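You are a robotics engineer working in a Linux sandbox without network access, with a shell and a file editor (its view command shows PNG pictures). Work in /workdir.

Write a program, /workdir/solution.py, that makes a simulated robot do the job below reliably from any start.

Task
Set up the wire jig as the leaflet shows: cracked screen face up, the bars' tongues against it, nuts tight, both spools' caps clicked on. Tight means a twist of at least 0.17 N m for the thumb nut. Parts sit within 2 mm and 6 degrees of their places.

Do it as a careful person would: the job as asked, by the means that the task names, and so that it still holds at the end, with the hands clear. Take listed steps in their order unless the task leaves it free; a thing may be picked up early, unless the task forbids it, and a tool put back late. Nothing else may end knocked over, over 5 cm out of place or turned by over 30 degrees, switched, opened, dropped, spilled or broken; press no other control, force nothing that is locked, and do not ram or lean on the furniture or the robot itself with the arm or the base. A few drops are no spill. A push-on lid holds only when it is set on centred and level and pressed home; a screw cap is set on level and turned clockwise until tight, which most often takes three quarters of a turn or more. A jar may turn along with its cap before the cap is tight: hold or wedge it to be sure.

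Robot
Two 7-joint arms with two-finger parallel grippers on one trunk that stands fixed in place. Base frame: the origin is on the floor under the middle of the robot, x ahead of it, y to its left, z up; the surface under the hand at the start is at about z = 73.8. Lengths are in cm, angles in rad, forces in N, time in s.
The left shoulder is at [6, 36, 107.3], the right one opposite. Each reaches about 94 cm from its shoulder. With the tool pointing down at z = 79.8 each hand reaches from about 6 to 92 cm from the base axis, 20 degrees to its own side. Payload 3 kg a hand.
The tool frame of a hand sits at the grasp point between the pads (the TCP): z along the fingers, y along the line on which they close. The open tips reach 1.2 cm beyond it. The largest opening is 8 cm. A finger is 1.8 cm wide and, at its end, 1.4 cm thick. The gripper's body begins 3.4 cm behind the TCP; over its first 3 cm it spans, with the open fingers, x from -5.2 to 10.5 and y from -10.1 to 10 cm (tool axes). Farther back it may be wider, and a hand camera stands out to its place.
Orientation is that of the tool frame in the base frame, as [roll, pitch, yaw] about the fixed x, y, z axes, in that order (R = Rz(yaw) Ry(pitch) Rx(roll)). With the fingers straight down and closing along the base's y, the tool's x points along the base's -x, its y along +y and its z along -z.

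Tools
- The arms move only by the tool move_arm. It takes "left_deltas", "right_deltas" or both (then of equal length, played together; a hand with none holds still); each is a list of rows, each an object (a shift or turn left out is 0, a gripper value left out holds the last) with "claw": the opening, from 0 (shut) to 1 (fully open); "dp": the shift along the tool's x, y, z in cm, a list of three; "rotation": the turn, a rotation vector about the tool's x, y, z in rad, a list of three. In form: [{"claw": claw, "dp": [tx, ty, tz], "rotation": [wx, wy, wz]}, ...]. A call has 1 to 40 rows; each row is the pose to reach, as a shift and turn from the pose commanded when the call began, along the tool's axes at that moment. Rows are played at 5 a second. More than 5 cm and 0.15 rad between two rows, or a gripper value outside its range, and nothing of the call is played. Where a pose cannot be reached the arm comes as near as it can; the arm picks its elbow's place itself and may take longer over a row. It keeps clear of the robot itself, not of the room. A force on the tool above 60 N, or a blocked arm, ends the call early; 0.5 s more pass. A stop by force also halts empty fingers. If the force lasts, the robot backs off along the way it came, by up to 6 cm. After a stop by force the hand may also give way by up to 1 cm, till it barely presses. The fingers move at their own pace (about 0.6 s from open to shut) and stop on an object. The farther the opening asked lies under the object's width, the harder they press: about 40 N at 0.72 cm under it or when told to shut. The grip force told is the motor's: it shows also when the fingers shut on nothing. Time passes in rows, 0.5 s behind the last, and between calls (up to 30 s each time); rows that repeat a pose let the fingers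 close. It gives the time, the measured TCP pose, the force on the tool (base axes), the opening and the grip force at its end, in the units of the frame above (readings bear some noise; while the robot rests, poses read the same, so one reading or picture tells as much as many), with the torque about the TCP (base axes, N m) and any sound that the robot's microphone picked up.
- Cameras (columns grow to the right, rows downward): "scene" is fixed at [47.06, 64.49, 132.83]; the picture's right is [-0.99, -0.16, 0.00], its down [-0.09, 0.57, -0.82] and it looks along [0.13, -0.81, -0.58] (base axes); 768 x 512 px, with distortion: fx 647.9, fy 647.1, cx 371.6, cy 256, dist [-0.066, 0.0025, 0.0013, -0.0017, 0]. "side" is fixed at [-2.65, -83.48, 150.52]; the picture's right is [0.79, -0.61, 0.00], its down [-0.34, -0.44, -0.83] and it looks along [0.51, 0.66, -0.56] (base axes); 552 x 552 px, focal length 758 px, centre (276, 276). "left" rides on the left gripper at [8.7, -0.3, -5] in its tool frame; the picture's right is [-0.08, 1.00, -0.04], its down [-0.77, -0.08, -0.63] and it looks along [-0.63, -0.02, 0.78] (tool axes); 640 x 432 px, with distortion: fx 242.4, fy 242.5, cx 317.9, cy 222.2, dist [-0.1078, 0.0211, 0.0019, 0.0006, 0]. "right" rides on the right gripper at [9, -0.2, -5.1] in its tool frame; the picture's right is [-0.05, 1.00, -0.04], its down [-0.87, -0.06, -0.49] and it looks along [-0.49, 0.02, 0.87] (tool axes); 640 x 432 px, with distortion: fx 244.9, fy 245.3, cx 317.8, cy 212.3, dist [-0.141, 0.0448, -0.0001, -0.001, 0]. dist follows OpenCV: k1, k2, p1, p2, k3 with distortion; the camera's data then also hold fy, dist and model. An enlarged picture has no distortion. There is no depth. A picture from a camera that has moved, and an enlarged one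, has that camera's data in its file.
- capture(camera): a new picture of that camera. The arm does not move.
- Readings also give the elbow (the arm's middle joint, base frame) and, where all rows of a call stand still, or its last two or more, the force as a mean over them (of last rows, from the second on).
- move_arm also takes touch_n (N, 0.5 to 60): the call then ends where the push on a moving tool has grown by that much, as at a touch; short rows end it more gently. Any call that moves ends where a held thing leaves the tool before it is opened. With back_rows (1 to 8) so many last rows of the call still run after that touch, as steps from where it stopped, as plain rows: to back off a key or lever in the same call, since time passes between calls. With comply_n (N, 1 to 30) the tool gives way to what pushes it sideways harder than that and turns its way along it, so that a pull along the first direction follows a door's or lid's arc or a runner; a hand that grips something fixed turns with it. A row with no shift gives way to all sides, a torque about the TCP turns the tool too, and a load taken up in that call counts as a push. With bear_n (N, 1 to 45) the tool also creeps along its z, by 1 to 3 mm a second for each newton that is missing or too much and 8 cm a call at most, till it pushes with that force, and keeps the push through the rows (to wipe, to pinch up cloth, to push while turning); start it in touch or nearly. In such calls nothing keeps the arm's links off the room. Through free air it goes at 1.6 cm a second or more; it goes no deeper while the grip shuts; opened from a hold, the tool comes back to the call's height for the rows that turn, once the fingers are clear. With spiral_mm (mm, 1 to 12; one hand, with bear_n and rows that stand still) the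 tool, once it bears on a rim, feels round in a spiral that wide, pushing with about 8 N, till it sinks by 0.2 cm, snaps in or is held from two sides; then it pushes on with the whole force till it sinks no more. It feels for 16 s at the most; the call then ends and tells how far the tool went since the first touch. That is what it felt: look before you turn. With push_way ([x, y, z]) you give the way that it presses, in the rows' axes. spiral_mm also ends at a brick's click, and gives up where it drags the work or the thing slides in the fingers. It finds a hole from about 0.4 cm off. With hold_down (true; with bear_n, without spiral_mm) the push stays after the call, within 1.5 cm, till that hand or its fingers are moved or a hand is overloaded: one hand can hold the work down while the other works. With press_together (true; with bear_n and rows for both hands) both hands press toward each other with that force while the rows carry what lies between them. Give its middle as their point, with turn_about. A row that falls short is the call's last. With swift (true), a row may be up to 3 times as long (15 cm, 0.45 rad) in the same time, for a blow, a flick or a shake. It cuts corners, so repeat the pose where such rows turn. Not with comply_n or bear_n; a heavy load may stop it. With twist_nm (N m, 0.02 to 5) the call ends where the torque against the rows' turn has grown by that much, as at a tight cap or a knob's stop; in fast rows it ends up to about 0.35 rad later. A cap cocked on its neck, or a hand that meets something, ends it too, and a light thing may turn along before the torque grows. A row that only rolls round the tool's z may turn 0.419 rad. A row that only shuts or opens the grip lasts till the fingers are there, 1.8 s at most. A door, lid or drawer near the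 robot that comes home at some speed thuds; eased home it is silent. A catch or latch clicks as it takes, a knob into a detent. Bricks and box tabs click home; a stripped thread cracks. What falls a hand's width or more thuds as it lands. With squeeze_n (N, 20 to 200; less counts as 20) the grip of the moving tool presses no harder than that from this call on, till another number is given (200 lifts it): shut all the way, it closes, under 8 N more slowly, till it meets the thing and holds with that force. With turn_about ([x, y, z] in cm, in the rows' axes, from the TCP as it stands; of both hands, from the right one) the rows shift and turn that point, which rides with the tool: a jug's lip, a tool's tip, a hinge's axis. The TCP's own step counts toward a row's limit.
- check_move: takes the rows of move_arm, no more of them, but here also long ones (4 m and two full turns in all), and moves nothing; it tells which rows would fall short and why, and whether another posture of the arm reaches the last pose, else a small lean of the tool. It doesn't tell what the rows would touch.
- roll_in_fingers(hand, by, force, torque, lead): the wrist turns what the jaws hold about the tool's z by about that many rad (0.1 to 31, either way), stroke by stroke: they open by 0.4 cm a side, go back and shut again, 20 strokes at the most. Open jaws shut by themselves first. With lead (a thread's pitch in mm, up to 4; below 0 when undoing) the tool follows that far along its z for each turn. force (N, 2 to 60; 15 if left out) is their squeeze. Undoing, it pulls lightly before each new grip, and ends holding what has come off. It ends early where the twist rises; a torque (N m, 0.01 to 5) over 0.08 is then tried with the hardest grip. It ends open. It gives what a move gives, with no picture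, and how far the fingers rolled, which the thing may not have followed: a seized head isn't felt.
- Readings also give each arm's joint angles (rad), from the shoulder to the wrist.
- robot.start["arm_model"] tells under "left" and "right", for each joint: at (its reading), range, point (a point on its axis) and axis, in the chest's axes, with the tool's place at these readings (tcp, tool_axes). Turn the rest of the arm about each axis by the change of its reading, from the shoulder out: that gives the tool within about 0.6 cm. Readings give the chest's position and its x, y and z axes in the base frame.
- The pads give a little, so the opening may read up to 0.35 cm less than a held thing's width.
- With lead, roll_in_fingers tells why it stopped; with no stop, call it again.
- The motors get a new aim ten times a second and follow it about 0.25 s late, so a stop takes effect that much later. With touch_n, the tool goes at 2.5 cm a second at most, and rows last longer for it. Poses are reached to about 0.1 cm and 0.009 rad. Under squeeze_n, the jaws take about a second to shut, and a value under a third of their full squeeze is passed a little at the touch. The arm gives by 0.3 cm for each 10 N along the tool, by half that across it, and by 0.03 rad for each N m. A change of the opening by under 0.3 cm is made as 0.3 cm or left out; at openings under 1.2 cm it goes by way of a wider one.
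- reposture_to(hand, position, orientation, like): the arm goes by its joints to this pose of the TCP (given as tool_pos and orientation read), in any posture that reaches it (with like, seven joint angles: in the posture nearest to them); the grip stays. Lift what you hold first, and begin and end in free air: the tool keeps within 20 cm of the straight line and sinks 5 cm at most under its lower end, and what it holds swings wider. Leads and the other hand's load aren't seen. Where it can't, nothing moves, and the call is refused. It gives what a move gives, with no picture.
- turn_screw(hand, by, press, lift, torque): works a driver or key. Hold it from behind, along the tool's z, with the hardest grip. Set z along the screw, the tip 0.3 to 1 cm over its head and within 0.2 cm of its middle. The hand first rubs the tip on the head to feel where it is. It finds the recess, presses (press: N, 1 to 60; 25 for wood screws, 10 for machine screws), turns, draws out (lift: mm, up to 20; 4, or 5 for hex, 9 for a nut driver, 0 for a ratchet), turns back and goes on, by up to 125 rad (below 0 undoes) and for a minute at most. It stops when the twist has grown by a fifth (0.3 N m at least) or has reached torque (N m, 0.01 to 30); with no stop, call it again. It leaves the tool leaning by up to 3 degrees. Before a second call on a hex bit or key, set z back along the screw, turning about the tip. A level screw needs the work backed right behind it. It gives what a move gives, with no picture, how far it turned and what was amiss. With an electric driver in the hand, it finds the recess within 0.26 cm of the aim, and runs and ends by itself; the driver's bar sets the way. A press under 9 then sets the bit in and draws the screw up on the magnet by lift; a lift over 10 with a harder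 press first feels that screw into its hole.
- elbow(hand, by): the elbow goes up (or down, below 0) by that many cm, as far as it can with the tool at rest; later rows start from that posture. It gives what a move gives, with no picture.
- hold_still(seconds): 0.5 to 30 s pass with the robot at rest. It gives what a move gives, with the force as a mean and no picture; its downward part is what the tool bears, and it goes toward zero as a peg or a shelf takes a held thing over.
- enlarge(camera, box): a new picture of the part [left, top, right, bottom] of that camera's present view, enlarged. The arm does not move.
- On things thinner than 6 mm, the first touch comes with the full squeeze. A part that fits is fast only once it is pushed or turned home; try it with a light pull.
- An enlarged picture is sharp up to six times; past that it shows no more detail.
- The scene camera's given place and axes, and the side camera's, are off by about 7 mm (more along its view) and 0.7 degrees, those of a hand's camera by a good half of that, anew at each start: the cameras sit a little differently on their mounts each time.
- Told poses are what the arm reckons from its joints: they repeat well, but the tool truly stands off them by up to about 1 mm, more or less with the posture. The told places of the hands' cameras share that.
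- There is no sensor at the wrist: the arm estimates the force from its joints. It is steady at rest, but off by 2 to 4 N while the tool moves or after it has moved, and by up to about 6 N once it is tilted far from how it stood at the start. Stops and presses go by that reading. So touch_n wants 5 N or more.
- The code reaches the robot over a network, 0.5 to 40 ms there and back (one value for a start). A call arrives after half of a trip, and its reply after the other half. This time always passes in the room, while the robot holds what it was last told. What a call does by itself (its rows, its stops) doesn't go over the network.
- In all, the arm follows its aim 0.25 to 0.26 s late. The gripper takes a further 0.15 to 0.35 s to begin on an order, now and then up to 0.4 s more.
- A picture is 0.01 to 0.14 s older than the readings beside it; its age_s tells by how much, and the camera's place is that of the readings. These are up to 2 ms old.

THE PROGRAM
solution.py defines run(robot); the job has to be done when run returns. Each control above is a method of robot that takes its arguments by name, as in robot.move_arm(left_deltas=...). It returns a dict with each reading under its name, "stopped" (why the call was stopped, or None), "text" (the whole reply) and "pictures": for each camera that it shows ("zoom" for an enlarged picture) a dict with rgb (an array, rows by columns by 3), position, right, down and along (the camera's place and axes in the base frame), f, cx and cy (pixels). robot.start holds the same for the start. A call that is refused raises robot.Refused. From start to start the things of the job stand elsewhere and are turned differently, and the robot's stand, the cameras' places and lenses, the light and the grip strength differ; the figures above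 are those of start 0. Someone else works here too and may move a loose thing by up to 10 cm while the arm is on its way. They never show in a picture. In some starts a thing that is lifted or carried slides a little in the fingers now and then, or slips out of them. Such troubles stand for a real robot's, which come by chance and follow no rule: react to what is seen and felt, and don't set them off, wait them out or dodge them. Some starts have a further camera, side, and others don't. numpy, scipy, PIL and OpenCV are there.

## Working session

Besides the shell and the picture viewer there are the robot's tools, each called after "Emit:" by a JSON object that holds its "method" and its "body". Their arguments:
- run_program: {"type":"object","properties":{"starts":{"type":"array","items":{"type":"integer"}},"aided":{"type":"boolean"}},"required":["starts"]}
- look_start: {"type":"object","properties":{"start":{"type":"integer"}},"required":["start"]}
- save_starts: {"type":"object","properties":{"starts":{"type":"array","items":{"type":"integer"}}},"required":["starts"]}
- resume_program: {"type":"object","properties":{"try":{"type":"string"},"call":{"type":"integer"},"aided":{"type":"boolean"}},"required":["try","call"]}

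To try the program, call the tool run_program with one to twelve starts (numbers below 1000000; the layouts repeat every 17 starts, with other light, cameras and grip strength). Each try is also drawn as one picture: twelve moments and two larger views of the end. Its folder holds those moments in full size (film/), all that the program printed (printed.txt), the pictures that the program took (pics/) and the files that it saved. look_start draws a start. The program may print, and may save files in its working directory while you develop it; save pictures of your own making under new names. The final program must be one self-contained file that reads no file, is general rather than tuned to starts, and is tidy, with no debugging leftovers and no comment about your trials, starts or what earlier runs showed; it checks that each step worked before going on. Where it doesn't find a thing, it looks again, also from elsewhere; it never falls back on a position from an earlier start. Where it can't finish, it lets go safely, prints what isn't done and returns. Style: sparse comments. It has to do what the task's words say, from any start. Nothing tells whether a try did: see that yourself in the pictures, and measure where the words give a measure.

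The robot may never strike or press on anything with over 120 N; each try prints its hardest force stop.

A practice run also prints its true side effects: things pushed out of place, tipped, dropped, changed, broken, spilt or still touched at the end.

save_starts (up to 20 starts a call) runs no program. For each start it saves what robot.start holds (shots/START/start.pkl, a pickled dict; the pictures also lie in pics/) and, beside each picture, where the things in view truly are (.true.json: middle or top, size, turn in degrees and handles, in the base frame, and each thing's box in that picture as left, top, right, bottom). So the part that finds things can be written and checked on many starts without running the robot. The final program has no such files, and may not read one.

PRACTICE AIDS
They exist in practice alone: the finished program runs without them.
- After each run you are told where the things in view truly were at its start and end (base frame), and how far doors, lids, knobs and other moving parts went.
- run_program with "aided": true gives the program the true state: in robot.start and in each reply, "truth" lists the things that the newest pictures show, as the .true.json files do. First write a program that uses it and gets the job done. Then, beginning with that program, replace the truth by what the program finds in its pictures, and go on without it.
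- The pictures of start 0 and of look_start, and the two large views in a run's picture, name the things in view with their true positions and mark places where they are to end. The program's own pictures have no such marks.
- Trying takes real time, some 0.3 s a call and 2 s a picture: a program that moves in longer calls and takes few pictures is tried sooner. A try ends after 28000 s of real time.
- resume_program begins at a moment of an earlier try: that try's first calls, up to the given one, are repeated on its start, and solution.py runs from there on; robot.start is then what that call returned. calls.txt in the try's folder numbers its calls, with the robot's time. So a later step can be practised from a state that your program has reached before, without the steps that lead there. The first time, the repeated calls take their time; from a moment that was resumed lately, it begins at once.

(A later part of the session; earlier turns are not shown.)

```bash
cd /workdir && cat src/c_vision.py
```

```text
# ---------------------------------------------------------------- vision

GAMMA = 2.2
TONES = {"red": (1, -0.6, -0.4), "blue": (-0.8, -0.2, 1), "brass": (0.8, 0.2, -1),
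         "dark": (-0.33, -0.34, -0.33), "any": (0, 0, 0)}


def hued(rgb, hues, chroma):
    hsv = cv2.cvtColor(rgb / 255, cv2.COLOR_RGB2HSV)
    return ((hsv[..., 0] - hues[0]) % 360 <= hues[1] - hues[0]) & (hsv[..., 1] > chroma)


def camera_pose(picture):
    axes = np.c_[picture["right"], picture["down"], picture["along"]]
    return pose(picture["position"], rot(rotvec(axes)))


class Shot:
    """An enlarged, undistorted picture from a hand camera."""

    def __init__(self, picture, arm):
        self.rgb = np.asarray(picture["rgb"], np.float32)
        self.f = picture["f"]
        self.centre = np.array([picture["cx"], picture["cy"]]) - 0.5
        self.size = np.array(self.rgb.shape[1::-1])
        self.told = camera_pose(picture)
        self.camera = self.told @ arm.camera_error
        self.tool = self.told @ inv(arm.mount)
        self.fingers, self.white = finger_solids(arm.gap), arm.white

    def project(self, points):
        return points[..., :2] / np.maximum(points[..., 2:], 0.5) * self.f + self.centre

    def pixels(self, points):
        return self.project(apply(inv(self.camera), points))

    def inside(self, pixels, border=4):
        return ((pixels > border) & (pixels < self.size - 1 - border)).all(-1)

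    def colours(self, pixels):
        pixels = pixels.astype(np.float32)
        return cv2.remap(self.rgb, pixels[..., 0], pixels[..., 1], cv2.INTER_LINEAR,
                         borderMode=cv2.BORDER_REPLICATE)


class Edges:
    """Points on a model's visible edges, each paired with the picture's edge near it."""

    def __init__(self, solids, T, shot, reach, blockers=()):
        self.shot = shot
        view = inv(shot.camera) @ T
        self.points, self.normals, tones, owner = self.sample(solids, view, T, blockers)
        self.share = np.minimum(1, 100 / np.bincount(owner)[owner])
        self.reach = max(2.0, reach * shot.f / max(norm(view[:3, 3]), 8))
        self.found, self.weight = shot.project(apply(view, self.points)), np.zeros(len(tones))
        if len(tones):
            self.search(tones)

    def sample(self, solids, view, T, blockers):
        shot, eye, rows = self.shot, inv(view)[:3, 3], [np.zeros((0, 9))]
        spacing = np.clip(0.1 * shot.f / norm(eye), 2, 6)
        for index, solid in enumerate(solids):
            edges, corners = solid.edges(eye), apply(view, solid.corners)
            if not solid.tone or not len(edges) or corners[:, 2].min() < 1:
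                continue
            uv = shot.project(corners)
            run = uv[edges[:, 1]] - uv[edges[:, 0]]
            lengths = norm(run, axis=1)
            ends = np.cumsum(lengths)
            along = np.arange(spacing / 2, ends[-1], spacing)
            e = np.searchsorted(ends, along)
            t = ((ends[e] - along) / lengths[e])[:, None]
            points = solid.corners[edges[e, 0]] * t + solid.corners[edges[e, 1]] * (1 - t)
            pixels = shot.project(apply(view, points))
            normals = unit(run[e][:, ::-1] * [1, -1])
            normals *= np.sign(((pixels - uv.mean(0)) * normals).sum(1))[:, None]
            rows.append(np.c_[points, normals, edges[e, 2:] * np.array(TONES[solid.tone]),
                              np.full(len(e), index)][shot.inside(pixels)])
        rows = np.vstack(rows)
        for index, solid in enumerate(solids):
            if solid.solid:
                rows = rows[(rows[:, 8] == index) | ~solid.hides(rows[:, :3], eye, 0.02)]
        for place, others in [(shot.tool, shot.fingers), *blockers]:
            local = inv(place) @ T
            for solid in others:
                if solid.solid:
                    rows = rows[~solid.hides(apply(local, rows[:, :3]), apply(local, eye), solid.halo)]
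        return rows[:, :3], rows[:, 3:5], rows[:, 5:8], rows[:, 8].astype(int)

    def search(self, tones):
        step = max(0.5, self.reach / 30)
        offsets = np.arange(-self.reach - 3, self.reach + 3.01, step)
        line = self.found[:, None] + offsets[:, None] * self.normals[:, None]
        tangent = (self.normals[:, ::-1] * [1, -1])[:, None]
        profile = np.mean([self.shot.colours(line + k * tangent) for k in range(-2, 3)], 0)
        slope = gaussian_filter1d(profile, 1.6, axis=1, order=1)
        contrast = 8 * slope / (gaussian_filter1d(profile, 4, axis=1) + 15)
        strength = np.where(tones.any(1)[:, None], -(contrast * tones[:, None]).sum(2),
                            0.58 * norm(contrast, axis=2) - 0.03)
        nearness = np.exp(-0.5 * (offsets / self.reach) ** 2) * (np.abs(offsets) <= self.reach)
        rows, best = np.arange(len(tones)), (strength * nearness).argmax(1)
        self.weight = np.clip((strength[rows, best] - 0.04) / 0.12, 0, 1)
        steep = norm(gaussian_filter1d(profile ** GAMMA, 1.6, axis=1, order=1), axis=2)
        best = np.where(np.abs(np.arange(len(offsets)) - best[:, None]) <= 3, steep, 0).argmax(1)
        best = best.clip(1, len(offsets) - 2)
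        a, b, c = (steep[rows, best + k] for k in (-1, 0, 1))
        shift = offsets[best] + step * np.clip(0.5 * (a - c) / np.minimum(a - 2 * b + c, -1e-6), -1, 1)
        self.found = self.found + shift[:, None] * self.normals

    def misses(self, view):
        return ((self.shot.project(apply(view, self.points)) - self.found) * self.normals).sum(1)


def solve(edges, views, x, spread):
    """One robust least-squares step for x, which has the given prior spread about zero."""
    def misses(x):
        return np.concatenate([e.misses(view) for e, view in zip(edges, views(x))])

    noise = np.concatenate([np.full(len(e.weight), max(0.7, e.reach / 4)) for e in edges])
    trust = np.concatenate([e.weight * e.share * min(1, 60 / (1 + e.weight @ e.share)) for e in edges]) / noise ** 2
    r = misses(x)
    J = np.array([misses(x + 1e-5 * axis) - r for axis in np.eye(len(x))]).T / 1e-5
    stiffness, step = 1 / np.square(spread), np.zeros(len(x))
    for slack in (4, 3, 2, 1.5, 1.5, 1.5):
        w = trust / (1 + ((r + J @ step) / (slack * noise)) ** 2) ** 2
        step = -np.linalg.solve(J.T @ (J * w[:, None]) + np.diag(stiffness), J.T @ (w * r) + stiffness * x)
    return x + step


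def fit(solids, guess, shot, spread, reaches, blockers=(), axes=np.eye(3)):
    """The pose that lays the model on the picture, and the share of its edges that agree.

    spread is the uncertainty of the guess in shift and turn, along the given axes.
    """
    def moved(x):
        return nudged(guess, np.r_[axes @ x[:3], axes @ x[3:]])

    to_camera, x = inv(shot.camera), np.zeros(6)
    for reach in reaches:
        edges = Edges(solids, moved(x), shot, reach, blockers)
        if edges.weight.sum() < 8:
            return guess, 0.0
        x = solve([edges], lambda x: [to_camera @ moved(x)], x, spread)
    agree = np.abs(edges.misses(to_camera @ moved(x))) < max(0.8, edges.reach / 4)
    return moved(x), float(np.average(edges.weight * agree, weights=edges.share))


class TopView:
    """A shot redrawn from straight above, on a level plane round the origin of a frame."""

    def __init__(self, shot, frame, half, cell):
        self.frame, self.half, self.cell = frame, np.asarray(half, float), cell
        x, y = np.meshgrid(*(np.arange(-h, h, cell) for h in self.half))
        self.points = apply(frame, np.dstack([x, y, 0 * x]))
        pixels = shot.pixels(self.points)
        self.seen = shot.inside(pixels, 0)
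        self.rgb = cv2.GaussianBlur(shot.colours(pixels), (0, 0), 0.9) / shot.white

    def outlines(self, shapes, angles, threshold):
        """Poses at which the picture's edges follow these flat shapes, the best first."""
        levels = np.log(self.rgb + 15)
        slope = cv2.Sobel(levels, -1, 1, 0) + 1j * cv2.Sobel(levels, -1, 0, 1)
        field = self.seen * (slope ** 2).sum(2) / ((np.abs(slope) ** 2).sum(2) + 0.05)
        half = int(max(norm(shape, axis=1).max() for shape in shapes) / self.cell) + 4
        runs = np.vstack([np.roll(shape, -1, 0) - shape for shape in shapes]) @ [1, 1j]
        marks = [(start + run * t, run) for start, run in zip(np.vstack(shapes) @ [1, 1j], runs)
                 for t in np.arange(0, 1, 0.5 * self.cell / abs(run))]
        scores = []
        for angle in angles:
            spots, ways = np.array(marks).T * np.exp(1j * angle)
            spots = np.round(spots / self.cell) + half * (1 + 1j)
            kernel = np.zeros((2 * half + 1,) * 2, complex)
            np.add.at(kernel, (spots.imag.astype(int), spots.real.astype(int)), -(ways / abs(ways)) ** 2)
            scores.append(sum(cv2.filter2D(part(field).astype(np.float32), -1, part(kernel) / len(marks))
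                              for part in (np.real, np.imag)))
        best = np.max(scores, 0)
        rows, columns = np.nonzero((best == cv2.dilate(best, np.ones((11, 11)))) & (best > threshold))
        order = np.argsort(-best[rows, columns])
        return [self.place(c, r, angles[np.argmax([s[r, c] for s in scores])])
                for r, c in zip(rows[order], columns[order])]

    def place(self, column, row, angle=0.0):
        return self.frame @ flat(np.r_[np.array([column, row]) * self.cell - self.half, 0], angle)


def find_plate(shot, solids, height):
    """The plate's pose from its red pad, or None; height is a rough guess of its level."""
    top = TopView(shot, flat([*shot.tool[:2, 3], height + PAD_TOP]), (45, 45), 0.2)
    best, best_score = None, 0.45
    for chroma in (0.5, 0.35, 0.62):
        red = top.seen & hued(top.rgb, RED, chroma)
        mask = cv2.morphologyEx(red.astype(np.uint8), cv2.MORPH_OPEN, np.ones((5, 5)))
        for contour in cv2.findContours(mask, cv2.RETR_EXTERNAL, cv2.CHAIN_APPROX_NONE)[0]:
            middle, sides, angle = cv2.minAreaRect(contour)
            if not (9 < max(sides) * top.cell < 14 and 3 < min(sides) * top.cell < 6.5):
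                continue
            yaw = wrap(angle * DEG + np.pi / 2 * (sides[0] < sides[1]), -np.pi / 2, np.pi)
            guess = shifted(top.place(*middle, yaw), -PAD_TOP * UP)
            spread = (2, 2, 3, 0.01, 0.01, 0.1)
            guess, _ = fit([s for s in solids if s.tone == "red"], guess, shot, spread, (0.8, 0.3))
            T, score = fit(solids, guess, shot, spread, (0.4, 0.2, 0.1, 0.1))
            if score > best_score:
                best, best_score = T, score
        if best is not None:
            break
    return best
```

```bash
cd /workdir && cat src/d_arm.py src/e_scene.py
```

```text
# ---------------------------------------------------------------- the arms

TIP, FINGER_HALF, FINGER_THICK, FULL_GAP = 1.24, 0.9, 1.4, 8.0
WRIST_BACK, WRIST_ASIDE, ARM_LENGTH = 20.7, 8.8, 71.9
ROLL_RANGE = 2.86


class Trouble(Exception):
    """A step did not go as it should."""


def finger_solids(gap):
    solids = []
    for side in (-1, 1):
        solids += [Prism(box(0, side * (gap + FINGER_THICK) / 2, FINGER_HALF, FINGER_THICK / 2), -0.7, TIP),
                   Prism(box(0, side * (gap / 2 + 1.6), 1.05, 1.0), -3.4, -0.7)]
    return solids


def lattice(xs, ys, zs):
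    return np.array(np.meshgrid(xs, ys, zs)).reshape(3, -1).T


FINGER_POINTS = np.vstack([lattice(np.linspace(-0.6, 0.6, 4), np.linspace(0, FINGER_THICK, 5), [TIP]),
                           lattice(np.linspace(-0.9, 0.9, 5), np.linspace(0, FINGER_THICK, 5), [0.9, 0.2, -0.5]),
                           lattice(np.linspace(-1, 1, 5), [1.0, 1.5, 1.9], [-1.4]),
                           lattice(np.linspace(-1, 1, 5), [1.5, 2.0, 2.5], [-2.3])])
BODY_POINTS = np.vstack([lattice(np.linspace(-2, 2, 7), np.linspace(-10.2, 10.2, 35), [-3.4]),
                         lattice([-3.2, 3.2], np.linspace(-10.4, 10.4, 9), [-7, -10]),
                         lattice(np.linspace(-5.3, -2.6, 5), np.linspace(-1.8, 1.8, 7), [-4.0]),
                         lattice(np.linspace(7.5, 11.5, 7), np.linspace(-2, 2, 7), [-4.3]),
                         lattice([-6, 6], [-6, 6], [-13, -20, -27])])


def hand_points(gap):
    finger = FINGER_POINTS + [0, gap / 2, 0]
    return np.vstack([finger, finger * [1, -1, 1], BODY_POINTS])


class Arm:
    def __init__(self, robot, readings, hand):
        self.robot, self.readings, self.hand = robot, readings, hand
        self.side = 1 if hand == "left" else -1
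        self.shoulder = np.array([6.0, 36.0 * self.side, 0.0]) + readings["chest position"]
        self.lens = robot.start.get("pictures", {}).get(hand) or robot.capture(camera=hand)["pictures"][hand]
        self.mount = inv(self.tool) @ camera_pose(self.lens)
        self.camera_error, self.white = np.eye(4), np.ones(3, np.float32)
        self.aim, self.moved = self.tool, False

    @property
    def tool(self):
        axes = Rotation.from_euler("xyz", self.readings[self.hand + "_orientation"]).as_matrix()
        return pose(self.readings[self.hand + "_tool_pos"], axes)

    @property
    def gap(self):
        return self.readings[self.hand + "_finger_gap"]

    @property
    def force(self):
        return np.array(self.readings[self.hand + "_ft_force"])

    @property
    def twist(self):
        return self.readings[self.hand + "_torque"][2]

    def bearing(self, position):
        x, y = position[:2] - self.shoulder[:2]
        return np.arctan2(y, x)

    def easy_yaw(self, position):
        """The tool's yaw with the last joint in the middle of its range."""
        return self.bearing(position) - self.side * np.pi / 4

    def roll(self, T):
        return wrap(yaw_and_lean(T)[0] - self.easy_yaw(T[:3, 3]))

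    def slack(self, T):
        """How much farther the arm could stretch at this pose."""
        v = T[:3, 3] - WRIST_BACK * T[:3, 2] - self.shoulder
        along = v @ T[:3, 2]
        return ARM_LENGTH - np.hypot(along, np.sqrt(v @ v - along ** 2) - WRIST_ASIDE)

    def within_reach(self, T, slack=1.5):
        while self.slack(T) < slack:
            T = shifted(T, 0.5 * unit((self.shoulder - T[:3, 3]) * [1, 1, 0]))
        return T

    def call(self, control, **arguments):
        reply = getattr(self.robot, control)(**arguments)
        self.readings.update(reply)
        self.moved = control != "hold_still"
        return reply

    def play(self, poses, gap=None, **options):
        """Runs through the poses, one a row; gap is one opening or one for each row."""
        gaps = gap if isinstance(gap, list) else [gap] * len(poses)
        for first in range(0, len(poses), 40):
            rows = []
            for T, opening in zip(poses[first:first + 40], gaps[first:]):
                change = inv(self.aim) @ T
                rows.append({"dp": change[:3, 3].tolist(), "rotation": rotvec(change).tolist()})
                if opening is not None:
                    rows[-1]["claw"] = float(np.clip(opening / FULL_GAP, 0, 1))
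            reply = self.call("move_arm", **{self.hand + "_deltas": rows}, **options)
            self.aim = T
            if reply["stopped"] or "out of reach" in reply["text"]:
                self.aim = self.tool
                return False
        return True

    def path(self, goals, step=4.0, turn=0.14):
        """Rows through the goals that keep the last joint inside its range."""
        position = self.aim[:3, 3]
        yaw, lean = yaw_and_lean(self.aim)
        yaw = wrap(yaw, self.bearing(position) + self.side * self.readings[self.hand + "_joint angles"][6])
        state, poses = np.r_[position, lean, yaw], []
        for goal in goals:
            yaw, lean = yaw_and_lean(goal)
            change = np.r_[goal[:3, 3], lean, wrap(yaw, self.easy_yaw(goal[:3, 3]))] - state
            count = int(max(norm(change[:3]) / step, (norm(change[3:6]) + abs(change[6])) / turn)) + 1
            for _ in range(count):
                state = state + change / count
                poses.append(pose(state[:3], tool_axes(state[6], state[3:6])))
        return poses

    def move(self, *goals, gap=None, step=4.0):
        """A move through free air."""
        if not self.play(self.path(goals, step), gap):
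            raise Trouble(f"the {self.hand} arm did not get through ({self.readings['stopped'] or 'out of reach'})")
        self.aim = nudged(self.aim, 0.6 * self.miss(self.aim))

    def settle(self, goal, within=0.04):
        """Reaches the goal closely. The arm skips tiny steps, so each try comes by a detour."""
        self.move(goal, step=1.5)
        for _ in range(4):
            if norm(self.miss(goal)[:2]) < within:
                break
            self.move(shifted(goal, (0.25, 0.25, 0.25)), goal)

    def feel(self, goal, force=8.0, step=0.2):
        """Goes toward the goal until a touch; returns how far above it the tool stopped."""
        self.play(self.path([goal], step), touch_n=force)
        return self.miss(goal)[2]

    def set_gap(self, gap, **options):
        self.play([self.aim] * 2, gap, **options)

    def miss(self, goal):
        return np.r_[self.tool[:3, 3] - goal[:3, 3], rotvec(self.tool @ inv(goal))]

    def look(self, points):
        """An enlarged picture that takes in these points, as far as the camera sees them."""
        if self.moved:
            self.call("hold_still", seconds=0.5)
        lens = self.lens
        size = np.array(np.shape(lens["rgb"])[1::-1])
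        local = apply(inv(self.tool @ self.mount @ self.camera_error), points)
        xy = (local[:, :2] / np.maximum(local[:, 2:], 1)).clip(-1.5, 1.5)
        r2 = (xy ** 2).sum(1, keepdims=True).clip(0, 2)
        k1, k2 = lens.get("dist", (0, 0))[:2]
        pixels = (xy * (1 + k1 * r2 + k2 * r2 ** 2) * lens["f"] + [lens["cx"], lens["cy"]]).clip(0, size)
        half = np.maximum(np.ptp(pixels, axis=0), size / 6) / 2
        middle = ((pixels.min(0) + pixels.max(0)) / 2).clip(half, size - half)
        window = [int(round(v)) for v in (*(middle - half), *(middle + half))]
        return Shot(self.robot.enlarge(camera=self.hand, box=window)["pictures"]["zoom"], self)


# ---------------------------------------------------------------- what is known of the bench

class Bench:
    """The plate, the seats and the loose parts, as last seen."""

    def __init__(self, plate, scale):
        self.plate, self.scale = plate, scale
        self.mat = shifted(plate, -PLATE_THICK * scale * UP)
        self.solids = {name: [s.scaled(scale) for s in solids] for name, solids in SOLIDS.items()}
        self.seats = seats_in_order(scale)
        self.loose = []

    def place_of(self, seat):
        return self.plate @ seat.pose

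    def fitted(self, but=None):
        return [(self.place_of(s), self.solids[s.kind.name]) for s in self.seats if s.filled and s is not but]

    def things(self, but=None):
        loose = [(p.pose, self.solids[p.kind.name]) for p in self.loose if p is not but]
        return [(self.mat, self.solids["mat"]), (self.plate, self.solids["plate"]), *self.fitted(but), *loose]

    def corners(self, kind, place, margin):
        points = np.vstack([s.corners for s in self.solids[kind.name]])
        return apply(place, lattice(*np.c_[points.min(0) - margin, points.max(0) + margin]))

    def levels(self, position, margin):
        """The heights of what a part near this position may be lying on."""
        def over(frame, middle, half, margin):
            return (np.abs(apply(inv(frame), position)[:2] / self.scale - middle) < np.add(half, margin)).all()

        on_plate, on_mat = (self.plate, (0, 0), PLATE_HALF), (self.mat, MAT_MIDDLE, MAT_HALF)
        options = [(0, over(*on_mat, margin) and not over(*on_plate, -margin)),
                   (-MAT_THICK, not over(*on_mat, -margin)),
                   (RISER_HEIGHT, over(self.mat, (0, RISER_Y), RISER_HALF, margin)),
                   (PLATE_THICK, over(*on_plate, margin)),
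                   (PLATE_THICK + PAD_TOP + SCREEN.height * self.seats[0].filled,
                    over(self.plate, (0, 0), PAD_HALF, margin + 0.6))]
        return [self.mat[2, 3] + self.scale * level for level, possible in options if possible]

    def has_colour(self, shot, kind, place):
        solid = self.solids[kind.name][0]
        middle = solid.corners.mean(0)
        if kind is SCREEN:
            bezel, display = (self.sampled(shot, place, self.scale * lattice([-x, x], [-1.5, 1.5], [kind.height]))
                              for x in (5.2, 3.8))
            return bezel.mean() > max(70, display.mean() - 5)
        rgb = self.sampled(shot, place, middle + 0.6 * (solid.corners - middle))
        if kind is SPOOL:
            return hued(rgb, (0, 360), 0.3).mean() < 0.3 and np.median(rgb) < 170
        return hued(rgb, kind.hues, 0.25).mean() > 0.5

    @staticmethod
    def sampled(shot, place, points):
        return shot.colours(shot.pixels(apply(place, points))[None]) / shot.white

    def measure(self, shot, kind, guess, reach=0.4, tilt=0.1, blockers=()):
        """A part near the guess, fitted to the shot."""
        turn = 0.2 if kind.symmetry > 15 else 1e-3
        spread = (0.5, 0.5, 0.15, tilt, tilt, turn)
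        blockers = [(self.plate, self.solids["plate"]), *blockers]
        place, score = fit(self.solids[kind.name], guess, shot, spread,
                           (reach, reach, reach / 2, 0.1, 0.06), blockers)
        return Part(kind, place, score if self.has_colour(shot, kind, place) else 0.0)

    def guesses(self, shot, kind, area, half):
        """For each spot that looks like the part's top face, the poses that it may have."""
        height = kind.height * self.scale
        shapes = [s.corners[len(s.corners) // 2:, :2] for s in self.solids[kind.name]
                  if s.tone and s.corners[-1, 2] > height - 0.25]
        angles = {SCREEN: np.arange(0, 180, 3), BAR: np.arange(0, 360, 10)}.get(kind, np.zeros(1)) * DEG
        top = TopView(shot, shifted(area, (height + RISER_HEIGHT * (kind is SCREEN)) * UP),
                      np.add(half, kind.radius), 0.2 if kind is SCREEN else 0.1)
        eye = shot.camera[:3, 3]
        spots = [s for s in top.outlines(shapes, angles, 0.25)
                 if self.has_colour(shot, kind, shifted(s, -height * UP))]
        for spot in spots[:3 if kind is SCREEN else 8]:
            ray = (spot[:3, 3] - eye) / (spot[2, 3] - eye[2])
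            turns = {SCREEN: (0, 180), BAR: (0, 180), NUT: (0, 15)}.get(kind, (0,))
            yield [flat(eye + ray * (level + height - eye[2]) - height * UP, yaw_of(spot) + turn * DEG)
                   for level in self.levels(spot[:3, 3], 1.0) for turn in turns]

    def scan(self, shot, area, half):
        """Renews the loose parts in an area of the mat's plane from a shot of it."""
        def in_view(part):
            within = (np.abs(apply(inv(area), part.pose[:3, 3])[:2]) < half).all()
            return within and shot.inside(shot.pixels(self.corners(part.kind, part.pose, 0)), 0).all()

        found = []
        for kind in KINDS:
            if all(s.filled for s in self.seats if s.kind is kind):
                continue
            for guesses in self.guesses(shot, kind, area, half):
                found += [self.measure(shot, kind, guess) for guess in guesses]
        found = sorted((p for p in found if p.score > 0.55 and in_view(p)), key=lambda p: -p.score)
        taken = [(s.kind, self.place_of(s)) for s in self.seats if s.filled]
        parts, self.loose = found + [p for p in self.loose if not in_view(p)], []
        for part in parts:
            if all(kind is not part.kind or norm((place - part.pose)[:2, 3]) > 0.85 * kind.width
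                   for kind, place in taken):
                self.loose.append(part)
                taken.append((part.kind, part.pose))
```

```bash
cd /workdir && cat old/x1.py; echo ------; cat tmp/t.py; echo -----; cat tools/lib.py tools/sub.py tools/mont.py tools/truths.py; echo ----; cat tmp/t2.py; echo; cat tmp/t3.py
```

```text
import pickle
def run(robot):
    readings=dict(robot.start); log=[]
    arms=[Arm(robot,readings,h) for h in('left','right')]
    def park(a): a.move(pose([42,a.side*36,108],tool_axes(0)),gap=8)
    def keep(tag,a,s,**k):
        s.rgb=s.rgb.astype('u1'); log.append(dict(tag=tag,hand=a.hand,tool=a.tool,shot={k:v for k,v in s.__dict__.items() if k!='fingers'},gap=a.gap,**k)); s.rgb=s.rgb.astype('f4')
    park(arms[1])
    for a in arms:
        a.move(pose([58,a.side*5,108],tool_axes(0,[0,.25,0])),gap=8)
        s=a.look(patch(flat([70,0,75]),25,35)); P=find_plate(s,SOLIDS['plate'],75.8); keep('first',a,s,P=P)
        C=P[:3,3]; C[2]=75.8; P=flat(C,yaw_of(P))
        e=a.easy_yaw(C)
        for roll,pitch in [(135,0),(135,-25),(45,-25),(45,5),(-45,5),(-45,-25),(-135,10)]:
            R=tool_axes(e+a.side*roll*DEG)@rot([0,pitch*DEG,0])
            T=a.within_reach(pose(C-R@(25*unit(np.array([-.35,0,1]))+a.mount[:3,3]),R))
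            a.move(T)
            s=a.look(patch(P,12,8.5)); Q=find_plate(s,SOLIDS['plate'],75.8); keep('cal',a,s,P=Q)
            if Q is None: print('no plate',a.hand,roll,pitch)
        for x in (-22*a.side,0):
            R=tool_axes(yaw_of(P)+np.pi/2)@rot([0,.26,0])
            T=a.within_reach(pose(apply(P,[x,-16,35])-R@a.mount[:3,3],R)); a.move(T)
            for y in(-15,3):
                s=a.look(patch(P@pose([x,y,-1]),16,11)); keep('survey',a,s,xy=(x,y))
        T=pose(apply(P,[-a.side*5,-6,4]),tool_axes(yaw_of(P)+np.pi/2)); a.move(shifted(T,[0,0,4]),T,gap=0)
        ok=a.play(a.path([shifted(T,[0,0,-5])],.2),touch_n=6); z=[a.tool[2,3]]; F=[a.force[2]]
        for k in range(4):
            a.play([shifted(a.aim,[0,0,-.12])]); z.append(a.tool[2,3]); F.append(a.force[2])
        print(a.hand,ok,np.array(z),np.array(F)); log.append(dict(tag='touch',hand=a.hand,z=z,F=F))
        a.move(shifted(T,[0,0,20]),gap=8); park(a)
    pickle.dump(log,open('log.pkl','wb'))
------
exec(open('tools/lib.py').read())
sys.path.insert(0,'tools'); from truths import things
np.set_printoptions(suppress=True,linewidth=200)
NM={'screen':'cracked screen','bar':'clamp bar','nut':'thumb nut','spool':'wire spool','cap':'spindle cap'}
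for st,board in ((4,60.7),(11,60.5),(14,60.5),(15,59.8)):
    try: L=pickle.load(open(f'runs/009_start{st}/log.pkl','rb'))
    except Exception: continue
    B=None; t0=time.time()
    for h in('left','right'):
        C=[l for l in L if l['tag'] in('cal','first') and l['hand']==h]; S=[shot_of(l) for l in C]
        for s in S: s.white=np.ones(3,'f4')
        t=[l for l in L if l['tag']=='touch' and l['hand']==h][0]
        sol=SOLIDS['plate']; Ps=[find_plate(s,sol,75.8) for s in S]; P0=flat([*Ps[1][:2,3],t['z'][2]-TIP],yaw_of(Ps[1]))
        def parts(x): return nudged(np.eye(4),x[:6]), nudged(P0,np.r_[x[6:9],0,0,x[9]]), 1+x[10]
        def views(x):
            E,P,s=parts(x); return [inv(q.told@E)@P@np.diag([s,s,s,1]) for q in S]
        edges=[Edges(sol,P,s,.1) for P,s in zip(Ps,S)]; x=np.zeros(11)
        for r in (60,20,6,3,3):
            for e in edges: e.reach=r
            x=solve(edges,views,x,[.3]*3+[.01]*3+[3,3,.01,.1,.1])
        E,P,sc=parts(x)
        w=np.median(np.vstack([s.colours(s.pixels(apply(Q,lattice([-4,-2,2,4,6],[-5,5,7],[0])))[None])[0] for s,Q in zip(S,Ps)]),0); w/=w.mean()
        print(st,h,np.round(x[:6],3),np.round(P[:3,3],2),'scale',round(sc,4),round(board/60,4),np.round([np.median(np.abs(e.misses(v))) for e,v in zip(edges,views(x))],2),w)
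        B=B or Bench(P,sc)
        for l in L:
            if l['tag']=='survey' and l['hand']==h:
                s=shot_of(l); s.white=w; s.camera=s.told@E
                B.scan(s,B.mat@pose([*l['xy'],0]),(16,11))
    T=things(st); o=[]
    for p in sorted(B.loose,key=lambda p:p.kind.name):
        c=apply(p.pose,[.56*(p.kind is BAR),0,p.kind.height/2]); t=min((t for t in T if t['name']==NM[p.kind.name]),key=lambda t:norm(c-t['centre']))
        o.append(f"{p.kind.name} {p.score:.2f} e{norm(c-t['centre']):.2f} t{slope_of(p.pose)/DEG:.0f}"+(f" y{wrap(yaw_of(p.pose)-t['yaw']*DEG)/DEG:.0f}" if p.kind.symmetry>30 else ''))
    print(len(o),round(time.time()-t0),'s',' | '.join(o))
-----
import glob,pickle,sys,time
for f in sorted(glob.glob('/workdir/src/[a-w]_*.py')): exec(compile(open(f).read(),f,'exec'))
def shot_of(l):
    s=Shot.__new__(Shot); s.__dict__.update(l['shot']); s.rgb=s.rgb.astype('f4'); s.fingers=finger_solids(l['gap']); return s
def tile(ims,name,cols=2,w=640):
    ims=[cv2.resize(i,(w,w*435//640),interpolation=cv2.INTER_AREA) for i in ims]
    while len(ims)%cols: ims.append(ims[0]*0)
    cv2.imwrite(name,np.vstack([np.hstack(ims[i:i+cols]) for i in range(0,len(ims),cols)]))
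def bgr(s): return np.ascontiguousarray(s.rgb[...,::-1].astype('u1'))
def overlay(im,s,solids,T,col=(0,255,0),blockers=()):
    e=Edges(solids,T,s,.05,blockers)
    for q in s.pixels(apply(T,e.points)): cv2.circle(im,tuple(np.round(q*16).astype(int)),6,col,-1,cv2.LINE_AA,4)
def sub(f,*pairs):
    f='/workdir/src/'+f; s=open(f).read()
    for a,b in pairs:
        assert s.count(a)>=1,(f,a); s=s.replace(a,b)
    open(f,'w').write(s)
import sys
from PIL import Image
# usage: mont.py out cols width files...
out, cols, w = sys.argv[1], int(sys.argv[2]), int(sys.argv[3])
ims=[]
for f in sys.argv[4:]:
    rot = f.endswith('@')
    im=Image.open(f.rstrip('@')).convert('RGB')
    if rot: im=im.rotate(180)
    ims.append(im.resize((w,int(im.height*w/im.width)),Image.LANCZOS))
h=max(i.height for i in ims)
rows=(len(ims)+cols-1)//cols
M=Image.new('RGB',(cols*w,rows*h))
for k,i in enumerate(ims): M.paste(i,((k%cols)*w,(k//cols)*h))
M.save(out)
import json,glob,pickle,sys
import numpy as np
def things(i):
    out={}
    for f in glob.glob(f'/workdir/shots/{i}/pics/*.true.json'):
        for t in json.load(open(f))['things']:
            out[(t['name'],tuple(t.get('centre',t.get('top',[]))))]=t
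    return sorted(out.values(),key=lambda t:t['name'])
if __name__=='__main__':
  for i in range(17):
    s=pickle.load(open(f'shots/{i}/start.pkl','rb'))
    print('---',i,list(s['pictures']),s['left_tool_pos'],s['right_tool_pos'])
    last=None;line=''
    for t in things(i):
        if t['name']!=last: line+=f"\n {t['name']} {t['size']} z{t['foot_top_z']}:"
        last=t['name']
        line+=f" ({t['centre'][0]:.0f},{t['centre'][1]:.0f}|{t['yaw']:.0f}"+(f" T{t['tilt']}" if t.get('tilt') else '')+")"
    print(line[1:])
----
exec(open('tools/lib.py').read())
np.set_printoptions(suppress=True,linewidth=200)
ims=[]
for st,h,k in ((4,'right',5),(15,'left',2)):
    L=pickle.load(open(f'runs/009_start{st}/log.pkl','rb'))
    l=[l for l in L if l['tag']=='cal' and l['hand']==h][k]; s=shot_of(l); sol=SOLIDS['plate']
    T,sc=fit(sol,l['P'],s,(1,1,1,.03,.03,.03),(.3,.2,.1,.05,.05))
    e=Edges(sol,T,s,.15); m=e.misses(inv(s.camera)@T)
    print(s.f,[(int(o),round(float(np.median(m[e.owner==o])),2)) for o in np.unique(e.owner)])
    im=cv2.resize(bgr(s),None,fx=2,fy=2,interpolation=cv2.INTER_CUBIC)
    for q,n,d,w in zip(s.pixels(apply(T,e.points)),e.normals,m,e.weight):
        if w>.5: cv2.line(im,tuple(np.round((q*2+.5)*16).astype(int)),tuple(np.round(((q-5*d*n)*2+.5)*16).astype(int)),(0,0,255),1,cv2.LINE_AA,4)
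    ims.append(im[100:700])
cv2.imwrite('tmp/a.png',np.vstack(ims))

src=open('tools/ba.py').read()
src=src.replace("mag=norm(g,axis=2);","mag=norm(gaussian_filter1d(255*(prof/255)**GAMMA,1.6,axis=1,order=1),axis=2);")
src=src.replace("def proj(p,Q): return Q[:,:2]/Q[:,2:]*p['f']+","LENS=np.zeros(5)\ndef proj(p,Q):\n    xy=Q[:,:2]/Q[:,2:]\n    return (xy*(1+LENS[:2])*(1+LENS[2]*(xy**2).sum(1,keepdims=True)))*p['f']+LENS[3:]+")
exec(src)
np.set_printoptions(suppress=True,linewidth=220)
D=dict(px=11.34,py=8.24,ax=5.72,ay=2.225,ah=.353,fx=4.66,fy=2.959,fl=.465,fw=.085,fh=.48,rx=9.709,rl=.75,ro=.825,rw=.086,rh=.193,sx=8.932,sy=2.232,sr=.289,sh=2.35,cy=6.013,cr=.87,ch=.281,pr=.369,pH=2.4)
names=list(D); print(names)
def model(v):
    d=type('d',(),dict(zip(names,v*SC)))
    m=[Prism(box(0,0,d.px,d.py),0,0,'any'),Prism(box(0,0,d.ax,d.ay),0,d.ah,'red')]
    for b in(-1,1):
        m+=[Prism(disc(0,b*d.cy,d.cr),0,d.ch,'dark'),Prism(disc(0,b*d.cy,d.pr),d.ch,d.pH,'any')]
        for a in(-1,1):
            m+=[Prism(box(a*d.fx,b*d.fy,d.fl,d.fw),0,d.fh,'dark'),Prism(disc(a*d.sx,b*d.sy,d.sr),0,d.sh,'any')]
            m+=[Prism(box(a*d.rx,b*d.sy+c*d.ro,d.rl,d.rw),0,d.rh,'dark') for c in(-1,1)]
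    return m
for st,board,h in ((4,60.7,'right'),(4,60.7,'left'),(15,59.8,'left'),(14,60.5,'right')):
  for GAMMA in (1,2.2):
    SC=board/60
    C=[l for l in pickle.load(open(f'runs/009_start{st}/log.pkl','rb')) if l['tag']=='cal' and l['hand']==h]
    pics=[dict(rgb=l['shot']['rgb'],f=l['shot']['f'],cx=l['shot']['centre'][0]+.5,cy=l['shot']['centre'][1]+.5) for l in C]
    M0=[inv(l['shot']['camera'])@l['P'] for l in C]; M0=[pose(m[:3,3]*SC,m[:3,:3]) for m in M0]; n=len(pics); cache={}
    def build(x):
        LENS[:]=x[:5]; key=x[5:5+len(D)].tobytes()
        if key not in cache: cache[key]=model(x[5:5+len(D)])
        return cache[key],[nudged(m,j) for m,j in zip(M0,x[5+len(D):].reshape(-1,6))]
    x0=np.r_[np.zeros(5),list(D.values()),np.zeros(6*n)]
    pd=np.full(len(D),.1); pd[names.index('rx')]=0
    x=solve(build,x0,lambda r:np.r_[.02,.02,.02,0,0,pd,([1]*3+[.03]*3)*n],pics,[.2,.15,.1,.1,.05],2)
    print(st,h,GAMMA,'lens',np.round(x[:5],4),np.round((x-x0)[5:5+len(D)]*1000).astype(int))
```

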